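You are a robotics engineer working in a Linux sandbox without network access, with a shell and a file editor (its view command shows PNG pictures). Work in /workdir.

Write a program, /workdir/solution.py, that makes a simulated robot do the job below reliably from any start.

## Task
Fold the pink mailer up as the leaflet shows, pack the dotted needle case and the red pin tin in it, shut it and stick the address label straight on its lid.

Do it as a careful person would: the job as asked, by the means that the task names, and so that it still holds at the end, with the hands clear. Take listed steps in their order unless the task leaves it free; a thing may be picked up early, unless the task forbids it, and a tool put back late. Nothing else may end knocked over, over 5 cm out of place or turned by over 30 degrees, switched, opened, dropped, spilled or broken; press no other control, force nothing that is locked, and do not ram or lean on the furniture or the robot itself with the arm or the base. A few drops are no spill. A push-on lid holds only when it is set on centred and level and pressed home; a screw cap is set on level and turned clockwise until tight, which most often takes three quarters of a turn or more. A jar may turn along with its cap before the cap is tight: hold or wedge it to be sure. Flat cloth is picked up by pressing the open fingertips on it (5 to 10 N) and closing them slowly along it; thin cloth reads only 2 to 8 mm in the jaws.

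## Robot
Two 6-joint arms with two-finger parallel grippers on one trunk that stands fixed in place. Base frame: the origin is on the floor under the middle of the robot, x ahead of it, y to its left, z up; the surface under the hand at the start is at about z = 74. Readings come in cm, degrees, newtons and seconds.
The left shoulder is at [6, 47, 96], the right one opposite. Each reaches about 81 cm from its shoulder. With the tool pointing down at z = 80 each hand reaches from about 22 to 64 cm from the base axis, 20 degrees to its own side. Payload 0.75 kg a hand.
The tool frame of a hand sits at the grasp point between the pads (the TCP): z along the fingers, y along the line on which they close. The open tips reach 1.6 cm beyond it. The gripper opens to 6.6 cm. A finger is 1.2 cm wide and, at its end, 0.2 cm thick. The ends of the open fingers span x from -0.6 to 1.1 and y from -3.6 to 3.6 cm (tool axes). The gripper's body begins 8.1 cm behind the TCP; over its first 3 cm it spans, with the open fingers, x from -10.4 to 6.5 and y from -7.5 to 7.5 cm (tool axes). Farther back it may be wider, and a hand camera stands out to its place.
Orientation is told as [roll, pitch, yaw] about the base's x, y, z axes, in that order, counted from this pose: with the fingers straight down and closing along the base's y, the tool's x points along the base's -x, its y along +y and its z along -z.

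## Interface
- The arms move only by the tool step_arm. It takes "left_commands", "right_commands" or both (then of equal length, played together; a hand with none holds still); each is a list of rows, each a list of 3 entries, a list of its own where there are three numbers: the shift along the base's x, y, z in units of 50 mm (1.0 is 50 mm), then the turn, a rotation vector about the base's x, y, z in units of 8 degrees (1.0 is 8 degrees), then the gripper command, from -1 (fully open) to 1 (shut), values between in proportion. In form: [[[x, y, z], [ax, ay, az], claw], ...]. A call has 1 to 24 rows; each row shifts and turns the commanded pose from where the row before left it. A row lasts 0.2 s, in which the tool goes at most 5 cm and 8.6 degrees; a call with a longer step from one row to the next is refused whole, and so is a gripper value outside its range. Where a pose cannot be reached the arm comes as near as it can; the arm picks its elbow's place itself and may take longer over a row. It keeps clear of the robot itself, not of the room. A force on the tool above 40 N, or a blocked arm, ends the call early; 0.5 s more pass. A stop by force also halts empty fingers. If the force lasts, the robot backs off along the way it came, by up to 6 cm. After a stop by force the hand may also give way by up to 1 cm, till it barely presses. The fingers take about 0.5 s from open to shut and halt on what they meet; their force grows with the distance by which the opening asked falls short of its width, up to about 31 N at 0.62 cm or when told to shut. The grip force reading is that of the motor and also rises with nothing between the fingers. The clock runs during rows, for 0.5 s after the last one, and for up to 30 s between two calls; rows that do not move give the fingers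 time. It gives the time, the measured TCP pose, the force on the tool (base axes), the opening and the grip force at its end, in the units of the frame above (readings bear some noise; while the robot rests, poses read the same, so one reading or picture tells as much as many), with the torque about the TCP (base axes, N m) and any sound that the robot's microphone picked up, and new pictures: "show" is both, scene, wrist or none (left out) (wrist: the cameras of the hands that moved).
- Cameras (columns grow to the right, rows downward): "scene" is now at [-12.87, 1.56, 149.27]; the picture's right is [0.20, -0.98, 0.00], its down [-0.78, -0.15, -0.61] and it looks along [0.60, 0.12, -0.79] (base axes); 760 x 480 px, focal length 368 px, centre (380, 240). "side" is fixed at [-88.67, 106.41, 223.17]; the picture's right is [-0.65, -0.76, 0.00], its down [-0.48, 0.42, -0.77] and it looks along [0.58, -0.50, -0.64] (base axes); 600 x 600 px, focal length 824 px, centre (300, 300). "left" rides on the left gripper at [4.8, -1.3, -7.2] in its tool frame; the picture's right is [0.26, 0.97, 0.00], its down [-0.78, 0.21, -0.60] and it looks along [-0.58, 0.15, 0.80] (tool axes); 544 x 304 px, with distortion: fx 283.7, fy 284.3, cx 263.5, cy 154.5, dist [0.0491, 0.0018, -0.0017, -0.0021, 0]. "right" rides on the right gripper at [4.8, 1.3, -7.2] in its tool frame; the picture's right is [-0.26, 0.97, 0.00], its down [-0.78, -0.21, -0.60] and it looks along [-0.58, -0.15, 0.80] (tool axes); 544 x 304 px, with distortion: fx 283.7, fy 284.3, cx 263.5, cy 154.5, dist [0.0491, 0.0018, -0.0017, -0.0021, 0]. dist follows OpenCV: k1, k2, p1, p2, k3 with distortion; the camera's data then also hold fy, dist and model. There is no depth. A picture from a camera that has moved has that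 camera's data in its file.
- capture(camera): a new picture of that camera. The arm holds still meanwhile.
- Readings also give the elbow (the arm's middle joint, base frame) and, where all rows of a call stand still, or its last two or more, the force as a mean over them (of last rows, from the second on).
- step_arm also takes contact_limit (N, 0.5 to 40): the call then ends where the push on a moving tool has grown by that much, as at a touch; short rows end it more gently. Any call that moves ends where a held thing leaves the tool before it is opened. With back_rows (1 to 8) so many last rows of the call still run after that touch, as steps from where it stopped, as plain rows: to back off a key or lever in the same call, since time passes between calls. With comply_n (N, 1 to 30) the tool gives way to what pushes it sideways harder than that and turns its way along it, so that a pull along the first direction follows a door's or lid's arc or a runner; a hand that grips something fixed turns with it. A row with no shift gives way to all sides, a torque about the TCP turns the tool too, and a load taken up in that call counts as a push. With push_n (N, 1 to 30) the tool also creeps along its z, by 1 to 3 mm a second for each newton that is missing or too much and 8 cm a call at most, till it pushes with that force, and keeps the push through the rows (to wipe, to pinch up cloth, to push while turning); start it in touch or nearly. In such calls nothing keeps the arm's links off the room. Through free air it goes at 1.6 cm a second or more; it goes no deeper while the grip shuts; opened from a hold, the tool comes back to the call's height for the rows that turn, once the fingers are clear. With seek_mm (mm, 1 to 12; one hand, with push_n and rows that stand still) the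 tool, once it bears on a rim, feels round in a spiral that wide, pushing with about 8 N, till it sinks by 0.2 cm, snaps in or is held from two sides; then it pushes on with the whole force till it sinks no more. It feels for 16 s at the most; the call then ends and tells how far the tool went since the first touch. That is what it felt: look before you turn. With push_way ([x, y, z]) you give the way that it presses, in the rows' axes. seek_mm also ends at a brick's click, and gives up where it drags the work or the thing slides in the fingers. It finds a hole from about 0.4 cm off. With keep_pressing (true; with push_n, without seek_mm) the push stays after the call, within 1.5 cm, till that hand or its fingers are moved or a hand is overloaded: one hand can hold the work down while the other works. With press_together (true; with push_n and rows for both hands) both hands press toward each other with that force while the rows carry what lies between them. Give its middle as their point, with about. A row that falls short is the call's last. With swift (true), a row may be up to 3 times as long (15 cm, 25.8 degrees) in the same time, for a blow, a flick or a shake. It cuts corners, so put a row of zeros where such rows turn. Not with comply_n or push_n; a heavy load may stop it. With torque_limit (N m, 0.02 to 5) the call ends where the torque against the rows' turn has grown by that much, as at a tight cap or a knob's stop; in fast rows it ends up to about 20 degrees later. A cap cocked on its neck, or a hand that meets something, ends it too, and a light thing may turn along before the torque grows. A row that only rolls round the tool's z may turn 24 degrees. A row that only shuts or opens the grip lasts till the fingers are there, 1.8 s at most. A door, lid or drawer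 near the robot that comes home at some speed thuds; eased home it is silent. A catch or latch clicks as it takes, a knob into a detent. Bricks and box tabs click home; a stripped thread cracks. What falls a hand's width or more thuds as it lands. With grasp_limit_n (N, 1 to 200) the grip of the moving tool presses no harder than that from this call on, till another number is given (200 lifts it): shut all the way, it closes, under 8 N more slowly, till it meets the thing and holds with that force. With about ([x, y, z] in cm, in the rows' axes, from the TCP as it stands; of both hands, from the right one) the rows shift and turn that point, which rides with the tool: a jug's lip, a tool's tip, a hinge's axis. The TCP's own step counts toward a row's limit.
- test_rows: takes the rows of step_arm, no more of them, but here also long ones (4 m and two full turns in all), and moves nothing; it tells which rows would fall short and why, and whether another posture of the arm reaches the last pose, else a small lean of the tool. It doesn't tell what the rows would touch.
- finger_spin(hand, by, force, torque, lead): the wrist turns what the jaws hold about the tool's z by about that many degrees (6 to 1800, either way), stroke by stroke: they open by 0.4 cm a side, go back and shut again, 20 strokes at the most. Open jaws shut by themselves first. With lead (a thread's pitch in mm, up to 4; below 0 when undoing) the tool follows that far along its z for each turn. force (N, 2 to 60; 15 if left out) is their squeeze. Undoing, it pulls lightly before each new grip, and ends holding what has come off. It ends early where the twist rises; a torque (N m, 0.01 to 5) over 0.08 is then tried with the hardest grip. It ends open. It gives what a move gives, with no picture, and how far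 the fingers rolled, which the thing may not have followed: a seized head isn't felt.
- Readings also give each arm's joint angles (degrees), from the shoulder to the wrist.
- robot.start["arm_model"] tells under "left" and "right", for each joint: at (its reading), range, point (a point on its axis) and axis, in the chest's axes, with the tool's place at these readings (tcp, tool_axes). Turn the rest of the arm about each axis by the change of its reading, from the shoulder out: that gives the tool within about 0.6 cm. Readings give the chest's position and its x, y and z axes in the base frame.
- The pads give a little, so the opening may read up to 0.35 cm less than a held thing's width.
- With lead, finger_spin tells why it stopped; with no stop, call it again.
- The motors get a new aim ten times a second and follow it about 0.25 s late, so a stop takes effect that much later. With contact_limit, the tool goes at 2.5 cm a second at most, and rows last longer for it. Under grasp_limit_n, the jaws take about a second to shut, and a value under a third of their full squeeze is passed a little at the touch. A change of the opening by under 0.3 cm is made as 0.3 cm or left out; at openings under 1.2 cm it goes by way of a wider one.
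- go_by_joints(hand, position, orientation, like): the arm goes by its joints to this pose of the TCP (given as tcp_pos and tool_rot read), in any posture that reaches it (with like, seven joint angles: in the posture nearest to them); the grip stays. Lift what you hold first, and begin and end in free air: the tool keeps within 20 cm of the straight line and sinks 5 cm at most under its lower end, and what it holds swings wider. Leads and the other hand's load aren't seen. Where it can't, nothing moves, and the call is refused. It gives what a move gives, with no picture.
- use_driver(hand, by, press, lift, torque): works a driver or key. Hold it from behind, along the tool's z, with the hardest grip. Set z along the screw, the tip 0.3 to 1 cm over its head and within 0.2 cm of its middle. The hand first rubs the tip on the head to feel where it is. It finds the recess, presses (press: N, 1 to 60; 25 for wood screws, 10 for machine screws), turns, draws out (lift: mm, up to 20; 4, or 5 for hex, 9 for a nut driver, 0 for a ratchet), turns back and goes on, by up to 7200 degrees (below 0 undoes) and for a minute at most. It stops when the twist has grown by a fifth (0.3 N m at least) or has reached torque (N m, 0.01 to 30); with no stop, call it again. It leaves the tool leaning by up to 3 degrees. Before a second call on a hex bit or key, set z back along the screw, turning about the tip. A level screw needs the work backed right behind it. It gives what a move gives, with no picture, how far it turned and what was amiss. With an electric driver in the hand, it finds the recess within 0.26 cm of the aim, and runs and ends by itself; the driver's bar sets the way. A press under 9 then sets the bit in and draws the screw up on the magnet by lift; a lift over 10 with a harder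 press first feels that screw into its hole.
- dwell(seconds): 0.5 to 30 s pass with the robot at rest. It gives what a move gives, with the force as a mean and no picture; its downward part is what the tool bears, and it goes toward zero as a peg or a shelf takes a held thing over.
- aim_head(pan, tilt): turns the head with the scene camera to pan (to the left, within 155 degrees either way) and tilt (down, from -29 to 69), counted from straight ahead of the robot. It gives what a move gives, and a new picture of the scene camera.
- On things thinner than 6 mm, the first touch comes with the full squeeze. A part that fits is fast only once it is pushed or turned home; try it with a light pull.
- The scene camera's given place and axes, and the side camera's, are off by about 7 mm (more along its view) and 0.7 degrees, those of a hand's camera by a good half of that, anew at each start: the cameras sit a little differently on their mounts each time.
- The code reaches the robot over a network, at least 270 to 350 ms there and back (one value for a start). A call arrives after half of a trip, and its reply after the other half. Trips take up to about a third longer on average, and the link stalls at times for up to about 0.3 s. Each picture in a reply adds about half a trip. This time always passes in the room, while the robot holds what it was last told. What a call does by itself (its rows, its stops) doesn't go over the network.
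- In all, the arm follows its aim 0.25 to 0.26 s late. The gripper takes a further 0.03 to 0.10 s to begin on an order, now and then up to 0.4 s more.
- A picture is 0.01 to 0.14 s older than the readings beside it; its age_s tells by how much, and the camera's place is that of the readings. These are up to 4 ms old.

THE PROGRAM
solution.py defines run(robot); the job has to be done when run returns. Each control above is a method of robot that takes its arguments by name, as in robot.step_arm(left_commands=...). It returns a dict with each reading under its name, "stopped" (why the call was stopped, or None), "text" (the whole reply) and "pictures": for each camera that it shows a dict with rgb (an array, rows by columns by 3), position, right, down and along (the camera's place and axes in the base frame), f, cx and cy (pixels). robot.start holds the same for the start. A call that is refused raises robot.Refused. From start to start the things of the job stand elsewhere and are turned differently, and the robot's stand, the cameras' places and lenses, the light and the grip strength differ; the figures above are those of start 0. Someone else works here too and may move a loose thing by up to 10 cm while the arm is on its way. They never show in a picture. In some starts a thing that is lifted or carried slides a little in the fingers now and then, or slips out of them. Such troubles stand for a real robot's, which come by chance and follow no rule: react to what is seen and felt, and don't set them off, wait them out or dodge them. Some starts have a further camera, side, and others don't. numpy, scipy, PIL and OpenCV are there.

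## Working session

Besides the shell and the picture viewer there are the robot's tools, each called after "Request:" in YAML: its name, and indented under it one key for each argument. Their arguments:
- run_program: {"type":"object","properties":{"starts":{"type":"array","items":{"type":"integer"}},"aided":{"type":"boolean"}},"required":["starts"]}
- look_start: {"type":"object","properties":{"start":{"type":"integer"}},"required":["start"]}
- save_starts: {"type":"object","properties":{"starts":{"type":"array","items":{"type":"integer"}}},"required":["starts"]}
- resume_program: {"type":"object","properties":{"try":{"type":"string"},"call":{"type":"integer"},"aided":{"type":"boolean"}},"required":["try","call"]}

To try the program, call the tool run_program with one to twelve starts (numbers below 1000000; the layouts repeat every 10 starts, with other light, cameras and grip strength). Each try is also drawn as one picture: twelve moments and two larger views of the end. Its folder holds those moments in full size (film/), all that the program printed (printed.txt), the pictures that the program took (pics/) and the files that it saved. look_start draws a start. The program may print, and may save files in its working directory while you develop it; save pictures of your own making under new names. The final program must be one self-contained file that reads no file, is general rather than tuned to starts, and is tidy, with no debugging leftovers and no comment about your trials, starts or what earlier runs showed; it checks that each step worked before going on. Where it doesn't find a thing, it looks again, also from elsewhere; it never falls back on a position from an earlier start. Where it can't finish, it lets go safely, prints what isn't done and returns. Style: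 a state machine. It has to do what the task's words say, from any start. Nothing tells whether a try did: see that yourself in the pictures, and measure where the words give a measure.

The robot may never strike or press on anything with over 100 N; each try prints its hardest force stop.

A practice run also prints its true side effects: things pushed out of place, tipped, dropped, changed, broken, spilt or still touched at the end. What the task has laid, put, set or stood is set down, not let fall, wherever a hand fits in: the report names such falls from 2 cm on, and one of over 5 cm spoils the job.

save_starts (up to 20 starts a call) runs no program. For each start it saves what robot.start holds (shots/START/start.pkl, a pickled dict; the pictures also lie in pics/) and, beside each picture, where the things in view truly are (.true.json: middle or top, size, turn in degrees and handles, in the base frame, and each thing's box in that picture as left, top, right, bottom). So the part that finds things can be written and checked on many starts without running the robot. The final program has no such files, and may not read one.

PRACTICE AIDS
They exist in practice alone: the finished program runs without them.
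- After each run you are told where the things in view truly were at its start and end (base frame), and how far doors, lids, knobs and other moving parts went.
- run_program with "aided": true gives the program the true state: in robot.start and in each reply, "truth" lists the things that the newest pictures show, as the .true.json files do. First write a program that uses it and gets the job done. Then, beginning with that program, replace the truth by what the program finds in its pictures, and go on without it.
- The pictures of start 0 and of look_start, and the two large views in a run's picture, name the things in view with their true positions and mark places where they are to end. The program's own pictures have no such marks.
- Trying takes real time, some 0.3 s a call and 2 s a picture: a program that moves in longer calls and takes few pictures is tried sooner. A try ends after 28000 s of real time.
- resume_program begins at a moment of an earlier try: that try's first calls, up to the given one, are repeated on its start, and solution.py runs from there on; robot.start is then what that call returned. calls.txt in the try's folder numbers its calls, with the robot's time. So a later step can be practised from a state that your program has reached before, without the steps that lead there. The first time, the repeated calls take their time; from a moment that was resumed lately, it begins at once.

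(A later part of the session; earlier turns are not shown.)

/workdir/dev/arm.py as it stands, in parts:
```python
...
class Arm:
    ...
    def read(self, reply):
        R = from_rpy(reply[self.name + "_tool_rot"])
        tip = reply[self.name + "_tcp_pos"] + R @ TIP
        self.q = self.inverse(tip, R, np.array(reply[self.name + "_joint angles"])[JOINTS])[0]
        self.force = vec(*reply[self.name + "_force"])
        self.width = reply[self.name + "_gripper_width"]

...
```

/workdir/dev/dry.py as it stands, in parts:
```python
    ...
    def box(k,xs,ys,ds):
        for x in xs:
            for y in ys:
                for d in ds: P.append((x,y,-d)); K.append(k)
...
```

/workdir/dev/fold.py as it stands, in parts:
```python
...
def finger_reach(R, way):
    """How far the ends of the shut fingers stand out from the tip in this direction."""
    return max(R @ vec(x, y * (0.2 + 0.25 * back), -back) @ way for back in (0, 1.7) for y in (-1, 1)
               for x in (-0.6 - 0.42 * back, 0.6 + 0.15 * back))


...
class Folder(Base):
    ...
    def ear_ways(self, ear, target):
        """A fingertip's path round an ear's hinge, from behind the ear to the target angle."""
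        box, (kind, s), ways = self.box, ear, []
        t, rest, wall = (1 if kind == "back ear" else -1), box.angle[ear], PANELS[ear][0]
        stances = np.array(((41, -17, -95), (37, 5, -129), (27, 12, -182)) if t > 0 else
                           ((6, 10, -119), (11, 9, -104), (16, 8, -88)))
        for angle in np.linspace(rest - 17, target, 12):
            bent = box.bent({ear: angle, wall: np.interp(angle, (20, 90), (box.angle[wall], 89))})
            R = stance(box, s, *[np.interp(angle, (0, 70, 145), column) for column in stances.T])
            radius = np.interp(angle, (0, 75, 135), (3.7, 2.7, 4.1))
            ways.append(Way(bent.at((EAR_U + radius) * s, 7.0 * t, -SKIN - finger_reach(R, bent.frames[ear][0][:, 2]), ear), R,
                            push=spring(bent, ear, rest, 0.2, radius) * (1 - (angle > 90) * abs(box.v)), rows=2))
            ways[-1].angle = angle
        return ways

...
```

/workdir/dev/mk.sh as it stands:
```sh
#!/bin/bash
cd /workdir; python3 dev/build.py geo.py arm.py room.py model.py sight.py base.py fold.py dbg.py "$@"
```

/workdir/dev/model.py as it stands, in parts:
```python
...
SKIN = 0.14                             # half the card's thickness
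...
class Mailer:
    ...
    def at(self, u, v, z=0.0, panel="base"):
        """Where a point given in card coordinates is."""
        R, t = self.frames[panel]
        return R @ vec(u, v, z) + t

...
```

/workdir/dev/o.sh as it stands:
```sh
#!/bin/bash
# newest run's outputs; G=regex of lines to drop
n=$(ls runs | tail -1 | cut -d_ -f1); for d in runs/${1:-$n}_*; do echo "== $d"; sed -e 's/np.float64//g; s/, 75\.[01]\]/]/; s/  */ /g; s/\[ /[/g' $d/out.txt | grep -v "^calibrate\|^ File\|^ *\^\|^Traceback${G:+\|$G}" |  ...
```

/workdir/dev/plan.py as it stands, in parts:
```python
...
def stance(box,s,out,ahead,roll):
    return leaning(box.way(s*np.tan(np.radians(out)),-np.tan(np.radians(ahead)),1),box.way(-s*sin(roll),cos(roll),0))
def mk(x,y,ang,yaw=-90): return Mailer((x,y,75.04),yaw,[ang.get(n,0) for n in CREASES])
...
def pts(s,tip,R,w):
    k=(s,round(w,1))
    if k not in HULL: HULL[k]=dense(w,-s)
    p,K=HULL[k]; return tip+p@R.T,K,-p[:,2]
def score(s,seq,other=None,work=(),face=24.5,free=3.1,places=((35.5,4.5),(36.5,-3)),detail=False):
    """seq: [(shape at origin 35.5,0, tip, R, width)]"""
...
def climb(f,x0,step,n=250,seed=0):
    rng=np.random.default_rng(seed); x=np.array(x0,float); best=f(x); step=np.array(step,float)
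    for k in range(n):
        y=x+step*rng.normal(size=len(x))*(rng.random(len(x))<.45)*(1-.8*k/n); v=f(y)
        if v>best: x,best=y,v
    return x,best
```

Request:
resume_program:
  try: "032_start6"
  call: 71
  aided: true

```text
start 6: the program ran to its end; ended at 273 s after 8 calls; force stops 1, the hardest at 40 N; side effects: order box left front ear is still touched; picture: runs/033_start6/film.png
truly, at the start (base frame, cm): pink mailer middle [29.6, -3.6, 75.0], turned -91.0 degrees; dotted needle case middle [46.8, 23.9, 75.7], turned -99.0 degrees; pink mailer inside top [30.0, -3.6, 75.2], turned -91.0 degrees; red pin tin middle [29.1, 20.5, 75.7], turned -108.0 degrees; address label middle [36.5, -32.8, 82.4], turned -91.0 degrees; pink mailer right outer wall middle [29.4, -14.7, 75.0], turned to 0.0 degrees (shut 90.0, open 0.0); pink mailer right back ear middle [37.1, -14.0, 75.0], turned to 0.0 degrees (shut 90.0, open 0.0); pink mailer right wall top middle [29.3, -17.8, 75.0], turned to -0.0 degrees (shut 90.0, open 0.0); pink mailer right inner wall middle [29.2, -20.8, 75.0], turned to -0.0 degrees (shut 90.0, open 0.0); pink mailer back wall middle [37.5, -3.8, 75.0], turned to -0.0 degrees (shut 90.0, open 0.0); black project board middle [36.6, -3.7, 74.4], turned -91.0 degrees; pink mailer right front ear middle [21.6, -13.6, 75.0], turned to -0.0 degrees (shut 90.0, open 0.0); pink mailer right lid wing middle [45.1, -13.1, 75.0], turned to 0.0 degrees (shut 90.0, open 0.0); pink mailer left inner wall middle [30.0, 13.6, 75.0], turned to -0.0 degrees (shut 90.0, open 0.0); pink mailer left wall top middle [30.0, 10.6, 75.0], turned to -0.0 degrees (shut 90.0, open 0.0); pink mailer left outer wall middle [29.9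, 7.5, 75.0], turned to 0.0 degrees (shut 90.0, open 0.0)
truly, at the end (base frame, cm): pink mailer middle [37.4, -2.3, 75.1], turned -93.0 degrees; dotted needle case middle [46.8, 23.9, 75.7], turned -99.0 degrees; pink mailer inside top [37.8, -2.3, 75.3], turned -93.0 degrees; red pin tin middle [28.9, 21.7, 75.7], turned -98.0 degrees; address label middle [36.5, -32.8, 82.4], turned -91.0 degrees; pink mailer left front ear middle [33.9, 8.0, 77.6], turned to 13.2 degrees (shut 90.0, open 0.0); black project board middle [36.7, -3.7, 74.4], turned -91.0 degrees; pink mailer left outer wall middle [37.9, 8.8, 75.1], turned to -1.7 degrees (shut 90.0, open 0.0); pink mailer front wall middle [32.9, -2.1, 77.7], turned to 105.6 degrees (shut 90.0, open 0.0); pink mailer left wall top middle [38.1, 11.9, 75.0], turned to 1.4 degrees (shut 90.0, open 0.0); pink mailer right outer wall middle [36.8, -13.4, 75.1], turned to 0.9 degrees (shut 90.0, open 0.0); pink mailer right front ear middle [32.0, -12.2, 77.7], turned to -10.9 degrees (shut 90.0, open 0.0); pink mailer back wall middle [43.3, -2.6, 77.7], turned to 72.6 degrees (shut 90.0, open 0.0); pink mailer left inner wall middle [38.2, 14.8, 75.8], turned to 15.7 degrees (shut 90.0, open 0.0); pink mailer right back ear middle [42.9, -12.8, 77.5], turned to -4.0 degrees (shut 90.0, open 0.0); pink mailer left back ear middle [41.8, 6.4, 78.3], turned to 66.0 degrees (shut 90.0, open 0.0)
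truly, parts that move: pink mailer right outer wall turns from 90 (shut) to 0 (open) degrees: 0 at the start, -0.2 to 0.9 on the way, 0.9 at the end; pink mailer right back ear turns from 90 (shut) to 0 (open) degrees: 0 at the start, -16 to 1 on the way, -4 at the end; pink mailer right wall top turns from 90 (shut) to 0 (open) degrees: -0 at the start, -0 to 9.6 on the way, 0.2 at the end; pink mailer right inner wall turns from 90 (shut) to 0 (open) degrees: -0 at the start, -0.3 to 41.6 on the way, 16.2 at the end; pink mailer back wall turns from 90 (shut) to 0 (open) degrees: -0 at the start, -0.2 to 143.7 on the way, 72.6 at the end; pink mailer right front ear turns from 90 (shut) to 0 (open) degrees: -0 at the start, -28 to 0.8 on the way, -10.9 at the end; pink mailer right lid wing turns from 90 (shut) to 0 (open) degrees: 0 at the start, 0 to 0.7 on the way, 0.7 at the end; pink mailer left inner wall turns from 90 (shut) to 0 (open) degrees: -0 at the start, -0 to 39.6 on the way, 15.7 at the end
```

```bash
cd /workdir; dev/o.sh
```

```text
== runs/033_start6
model restored 4 71 247.1 247.1
## stage 4
 press [0. 0. -9.23] [-5.7 -8.7 23.3] | M[36.0, -1.8]-85/0 BW=76 FW=81 LBE=4 LIW=16 RBE=-4 RFE=-11
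 ear [0.21 -0.47 0.02] [2.8 -1.3 -0.6] | M[36.0, -1.8]-85/0 BW=77 FW=81 LBE=75 LFE=-9 LIW=16 RFE=-11
 ear [0.27 -0.57 -0.17] [-2.1 2.4 1.3] | M[36.0, -1.8]-85/0 BW=74 FW=81 LBE=127 LFE=-9 RBE=-4 RFE=-11
 ear [-0.89 -0.4 -0.05] [-14.8 20.9 16. ] | M[36.1, -1.7]-85/1 BW=73 FW=102 LBE=66 LFE=21 LIW=16 LOW=-2 LWT=2 RBE=-4 RFE=-11
 ! 8 stopped in row 7 (left hand): the force on the tool passed its limit at 40 N (the readings are from after the stop); the commanded pose is now the measured one
EXC Stopped('stopped in row 7 (left hand): the force on the tool passed its limit at 40 N (the readings are from after the stop); the commanded pose is now the measured one') [('main', 1306), ('<lambd
real 50
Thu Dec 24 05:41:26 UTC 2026
```

```bash
cd /workdir; cat > tmp/p7.py <<'E'
exec(open('/workdir/dev/plan.py').read())
t=int(ARGS[0]); kind='back ear' if t>0 else 'front ear'; okind='front ear' if t>0 else 'back ear'
E=np.array([-20,0,25,50,75,100,115,130])
def build(s,other_in):
    ang={'front':82,'back':78,(okind,s):other_in,('inner',s):17}
    return [mk(35.5,0,{**ang,(kind,s):max(e,0)}) for e in E],[mk(35.5,0,{**ang,(kind,s):e}) for e in E]
SH={s:build(s,0 if t>0 else 68) for s in (1,-1)}
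def reach(R,n,d): return (np.array([(x,y*(0.2+0.25*d),-d) for y in (-1,1) for x in (-0.6-0.42*d,0.6+0.15*d)])@R.T@n).max()
def seq(s,x):
    out=[]; slope=[]
    for e,b,c in zip(E,*SH[s]):
        a=[np.interp(e,(0,70,130),x[k::3]) for k in range(3)]; R=stance(b,s,*a); n=c.frames[kind,s][0][:,2]
        slope.append((reach(R,n,0)-reach(R,n,3))/3+(.1 if 40<e<120 else 0))
        out.append((b,c.at(s*(7.95+np.interp(e,(40,85,130),(3.8,3.0,4.1))),t*6.9,-SKIN-reach(R,n,0),(kind,s)),R,0))
    return out,min(slope[1:])
def holder(s):
    b=SH[s][0][0]; return pts(-s,b.at(-s*3.9,0,SKIN),stance(b,-s,12,10,0),0)[0]
H={s:holder(s) for s in (1,-1)}
def f(x,detail=False):
    S,sl=seq(1,x); r=score(1,S,H[1],[(kind,1)],free=6,face=25.5,places=((35.5,4.5),(37,-2)),detail=detail)
    return (r,round(sl,2)) if detail else r-6*max(0,.08-sl)
starts=[[(12,18,0,20,6,0,24,-14,0),(10,22,-20,20,8,-60,26,-8,-140)],[(10,22,0,20,8,60,22,-10,110),(10,24,-90,24,8,-130,26,-8,-170)]][int(ARGS[1])] if t<0 else [(41,-17,-95,37,5,-129,27,12,-182)]
for x0 in starts:
    print('  from',f(np.array(x0),True)); x,b=climb(f,x0,(4,4,12)*3,260); print(x.round(),round(b,2),f(x,True),flush=True)
E
(python3 tmp/p7.py -1 0 > tmp/o1.txt &) ; python3 tmp/p7.py -1 1 > tmp/o2.txt; python3 tmp/p7.py 1 1 >> tmp/o2.txt; cat tmp/o1.txt tmp/o2.txt | sed 's/np.float64//g'
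```

```text
  from (((0.1889317545204455), {"cube-('wing', 1)": 0.5, 'plate': 0.6, 'q5': 0.8, 'limit': 1.0, 'hands': 1.4, 'finger-front': 1.7}), (-0.05))
[  3.  17.  11.  10.  12.  28.  31.  -7. -33.] 0.28 (((0.930852504619368), {'plate': 1.2, 'q5': 1.3, 'finger-front': 1.6, 'hands': 2.1, 'limit': 2.3, 'work': 3.8}), (-0.03))
  from (((-0.23841638325203962), {'d405-lid': -0.1, 'plate': 0.3, "rail-('wing', 1)": 0.6, 'q5': 0.8, 'finger-front': 1.6, 'hands': 1.8}), (-0.05))
[  11.   19.  -21.   24.    9. -114.   26.    3.  -96.] -0.19 (((0.595737419722132), {'q5': 0.7, 'plate': 1.1, "rail-('wing', 1)": 2.1, 'finger-front': 2.2, "tip-('outer', 1)": 3.1, 'hands': 3.1}), (-0.05))
  from (((-3.0165508296933417), {'limit': -3.0, 'q5': -2.0, 'plate': -0.2, "rail-('wing', 1)": -0.1, 'hands': 1.1, 'finger-front': 2.7}), (0.07))
[ 14.  41. -19.  11.  -5.  68.  22. -19. 174.] -3.0 (((-3.0009262769792415), {'limit': -3.0, 'q5': -1.0, 'plate': -0.3, "rail-('wing', 1)": -0.0, 'rail-lid': 0.1, "d405-('wing', 1)": 0.6}), (0.08))
  from (((-0.4564619240745124), {'plate': -0.3, "d405-('wing', 1)": -0.1, 'q5': 0.7, 'hands': 1.6, 'finger-front': 2.2, "tip-('back ear', 1)": 2.5}), (-0.18))
[  14.   42.  -70.   24.   18. -135.   35.   -0. -123.] -0.34 (((-0.344430529061622), {'plate': -0.3, 'q5': 0.4, 'finger-front': 2.0, "rail-('wing', 1)": 2.0, "tip-('back ear', 1)": 2.3, "tip-('outer', 1)": 2.9}), (0.08))
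  from (((0.6364725608105543), {'q5': 0.9, "d405-('wing', 1)": 1.0, "finger-('wing', 1)": 1.4, 'hands': 1.8, 'feeder': 2.1, 'limit': 2.2}), (-0.2))
[  47.  -37.  -76.   37.   -0. -140.   33.    2. -185.] 0.85 (((0.8510765127763693), {'limit': 1.1, "finger-('wing', 1)": 1.3, 'q5': 1.4, 'feeder': 1.7, 'table': 2.3, 'hands': 3.3}), (0.09))
```

```bash
cd /workdir; python3 - <<'E'
def rep(a,b,n=1):
    global s
    assert s.count(a)==n,(a,s.count(a)); s=s.replace(a,b)
s=open('dev/fold.py').read()
rep("""((41, -17, -95), (37, 5, -129), (27, 12, -182)) if t > 0 else
                           ((6, 10, -119), (11, 9, -104), (16, 8, -88)))""","""((45, -30, -82), (37, 0, -138), (32, 3, -184)) if t > 0 else
                           ((4, 17, 8), (14, 10, 12), (30, -8, -25)))""")
rep("np.interp(angle, (20, 90), (box.angle[wall], 89))","np.interp(angle, (80, 120), (box.angle[wall], 89))")
rep("np.interp(angle, (0, 70, 145), column)","np.interp(angle, (0, 70, 130), column)")
rep("np.interp(angle, (0, 75, 135), (3.7, 2.7, 4.1))","np.interp(angle, (40, 85, 130), (3.8, 2.9, 4.1))")
rep("7.0 * t, -SKIN - finger_reach","6.9 * t, -SKIN - finger_reach")
rep("for back in (0, 1.7) for y","for back in (0, 2.2) for y")
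open('dev/fold.py','w').write(s)
E
dev/mk.sh e24.py runs/032_start6/ck4_71.pkl;  python3 dev/dry.py 6 2>&1| cut -c1-200 | grep "\[[a-z_]*:\|##\|sim\|Error\|line" | sed -n '/stage 4/,/stage 6/p'
```

```text
## stage 4
    [bend_ears:1149] l finger-('back ear', -1) 0.1 @4
    [bend_ears:1149] l finger-('front ear', -1) 0.5 @1
    [bend_ears:1149] l finger-('front ear', -1) 0.5 @2
    [bend_ears:1152] l finger-('front ear', -1) 0.4 @4
## stage 5
    [bend_ears:1145] r feeder -0.2 cube@3
    [bend_ears:1149] r finger-('back ear', 1) 0.1 @4
    [bend_ears:1149] r finger-('front ear', 1) 0.5 @1
    [bend_ears:1149] r finger-('front ear', 1) 0.5 @2
    [bend_ears:1152] r finger-('front ear', 1) 0.4 @4
## stage 6
```

Request:
resume_program:
  try: "032_start6"
  call: 71
  aided: true

```text
start 6: the program ran to its end; ended at 276 s after 9 calls; force stops 1, the hardest at 45 N; side effects: order box is still touched; order box left front ear is still touched; picture: runs/034_start6/film.png
truly, at the start (base frame, cm): pink mailer middle [29.6, -3.6, 75.0], turned -91.0 degrees; dotted needle case middle [46.8, 23.9, 75.7], turned -99.0 degrees; pink mailer inside top [30.0, -3.6, 75.2], turned -91.0 degrees; red pin tin middle [29.1, 20.5, 75.7], turned -108.0 degrees; address label middle [36.5, -32.8, 82.4], turned -91.0 degrees; pink mailer right outer wall middle [29.4, -14.7, 75.0], turned to 0.0 degrees (shut 90.0, open 0.0); pink mailer right back ear middle [37.1, -14.0, 75.0], turned to 0.0 degrees (shut 90.0, open 0.0); pink mailer right wall top middle [29.3, -17.8, 75.0], turned to -0.0 degrees (shut 90.0, open 0.0); pink mailer right inner wall middle [29.2, -20.8, 75.0], turned to -0.0 degrees (shut 90.0, open 0.0); pink mailer back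 wall middle [37.5, -3.8, 75.0], turned to -0.0 degrees (shut 90.0, open 0.0); black project board middle [36.6, -3.7, 74.4], turned -91.0 degrees; pink mailer right front ear middle [21.6, -13.6, 75.0], turned to -0.0 degrees (shut 90.0, open 0.0); pink mailer right lid wing middle [45.1, -13.1, 75.0], turned to 0.0 degrees (shut 90.0, open 0.0); pink mailer left inner wall middle [30.0, 13.6, 75.0], turned to -0.0 degrees (shut 90.0, open 0.0); pink mailer left wall top middle [30.0, 10.6, 75.0], turned to -0.0 degrees (shut 90.0, open 0.0); pink mailer left outer wall middle [29.9, 7.5, 75.0], turned to 0.0 degrees (shut 90.0, open 0.0)
truly, at the end (base frame, cm): pink mailer middle [36.2, -1.8, 75.0], turned -86.0 degrees; dotted needle case middle [46.8, 23.9, 75.7], turned -99.0 degrees; pink mailer inside top [36.6, -1.7, 75.2], turned -86.0 degrees; red pin tin middle [28.9, 21.7, 75.7], turned -98.0 degrees; address label middle [36.5, -32.7, 82.4], turned -91.0 degrees; pink mailer left front ear middle [32.2, 7.3, 77.6], turned to 51.2 degrees (shut 90.0, open 0.0); black project board middle [36.7, -3.7, 74.4], turned -91.0 degrees; pink mailer left outer wall middle [35.4, 9.3, 75.0], turned to -0.0 degrees (shut 90.0, open 0.0); pink mailer left wall top middle [35.1, 12.4, 75.0], turned to 1.0 degrees (shut 90.0, open 0.0); pink mailer front wall middle [31.2, -2.1, 77.8], turned to 92.9 degrees (shut 90.0, open 0.0); pink mailer right outer wall middle [37.0, -12.8, 75.1], turned to 0.9 degrees (shut 90.0, open 0.0); pink mailer right front ear middle [31.6, -12.3, 77.7], turned to -10.9 degrees (shut 90.0, open 0.0); pink mailer left inner wall middle [34.9, 15.3, 75.8], turned to 15.7 degrees (shut 90.0, open 0.0); pink mailer left back ear middle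 [39.5, 7.4, 78.1], turned to 65.9 degrees (shut 90.0, open 0.0); pink mailer back wall middle [42.2, -1.3, 77.7], turned to 72.6 degrees (shut 90.0, open 0.0); pink mailer right back ear middle [43.0, -11.5, 77.5], turned to -4.0 degrees (shut 90.0, open 0.0)
truly, parts that move: pink mailer right outer wall turns from 90 (shut) to 0 (open) degrees: 0 at the start, 0 to 0.9 on the way, 0.9 at the end; pink mailer right back ear turns from 90 (shut) to 0 (open) degrees: 0 at the start, -4.1 to 0 on the way, -4 at the end; pink mailer right wall top turns from 90 (shut) to 0 (open) degrees: -0 at the start, -0 to 0.2 on the way, 0.2 at the end; pink mailer right inner wall turns from 90 (shut) to 0 (open) degrees: -0 at the start, -0 to 16.2 on the way, 16.2 at the end; pink mailer back wall turns from 90 (shut) to 0 (open) degrees: -0 at the start, -0 to 76.2 on the way, 72.6 at the end; pink mailer right front ear turns from 90 (shut) to 0 (open) degrees: -0 at the start, -10.9 to -0 on the way, -10.9 at the end; pink mailer right lid wing turns from 90 (shut) to 0 (open) degrees: 0 at the start, 0 to 0.7 on the way, 0.7 at the end; pink mailer left inner wall turns from 90 (shut) to 0 (open) degrees: -0 at the start, -0 to 15.7 on the way, 15.7 at the end
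```

```bash
cd /workdir; dev/o.sh
```

```text
== runs/034_start6
model restored 4 71 247.1 247.1
## stage 4
 press [0. 0. -9.23] [-6.8 -8.1 25.5] | M[36.0, -1.8]-85/0 BW=76 FW=81 LBE=4 LIW=16 RBE=-4 RFE=-11
 ear [0.12 -0.4 0.01] [3.2 -1.5 -1.4] | M[36.0, -1.8]-85/0 BW=76 FW=81 LBE=72 LFE=-9 LIW=16 RFE=-11
 ear [-0.04 -0.2 -0.07] [-2.5 2.4 1.5] | M[36.0, -1.8]-85/0 BW=73 FW=81 LBE=126 LFE=-9 RBE=-4 RFE=-11
 ear [-0.29 0. -0. ] [-5.8 9.2 5.2] | M[36.1, -1.7]-85/0 BW=73 FW=94 LBE=66 LFE=45 LIW=16 RBE=-4 RFE=-11
 ! 9 stopped in row 4 (left hand): the force on the tool passed its limit at 45 N (the readings are from after the stop); the commanded pose is now the measured one
EXC Stopped('stopped in row 4 (left hand): the force on the tool passed its limit at 45 N (the readings are from after the stop); the commanded pose is now the measured one') [('main', 1306), ('<lambd
real 68
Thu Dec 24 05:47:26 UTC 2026
```

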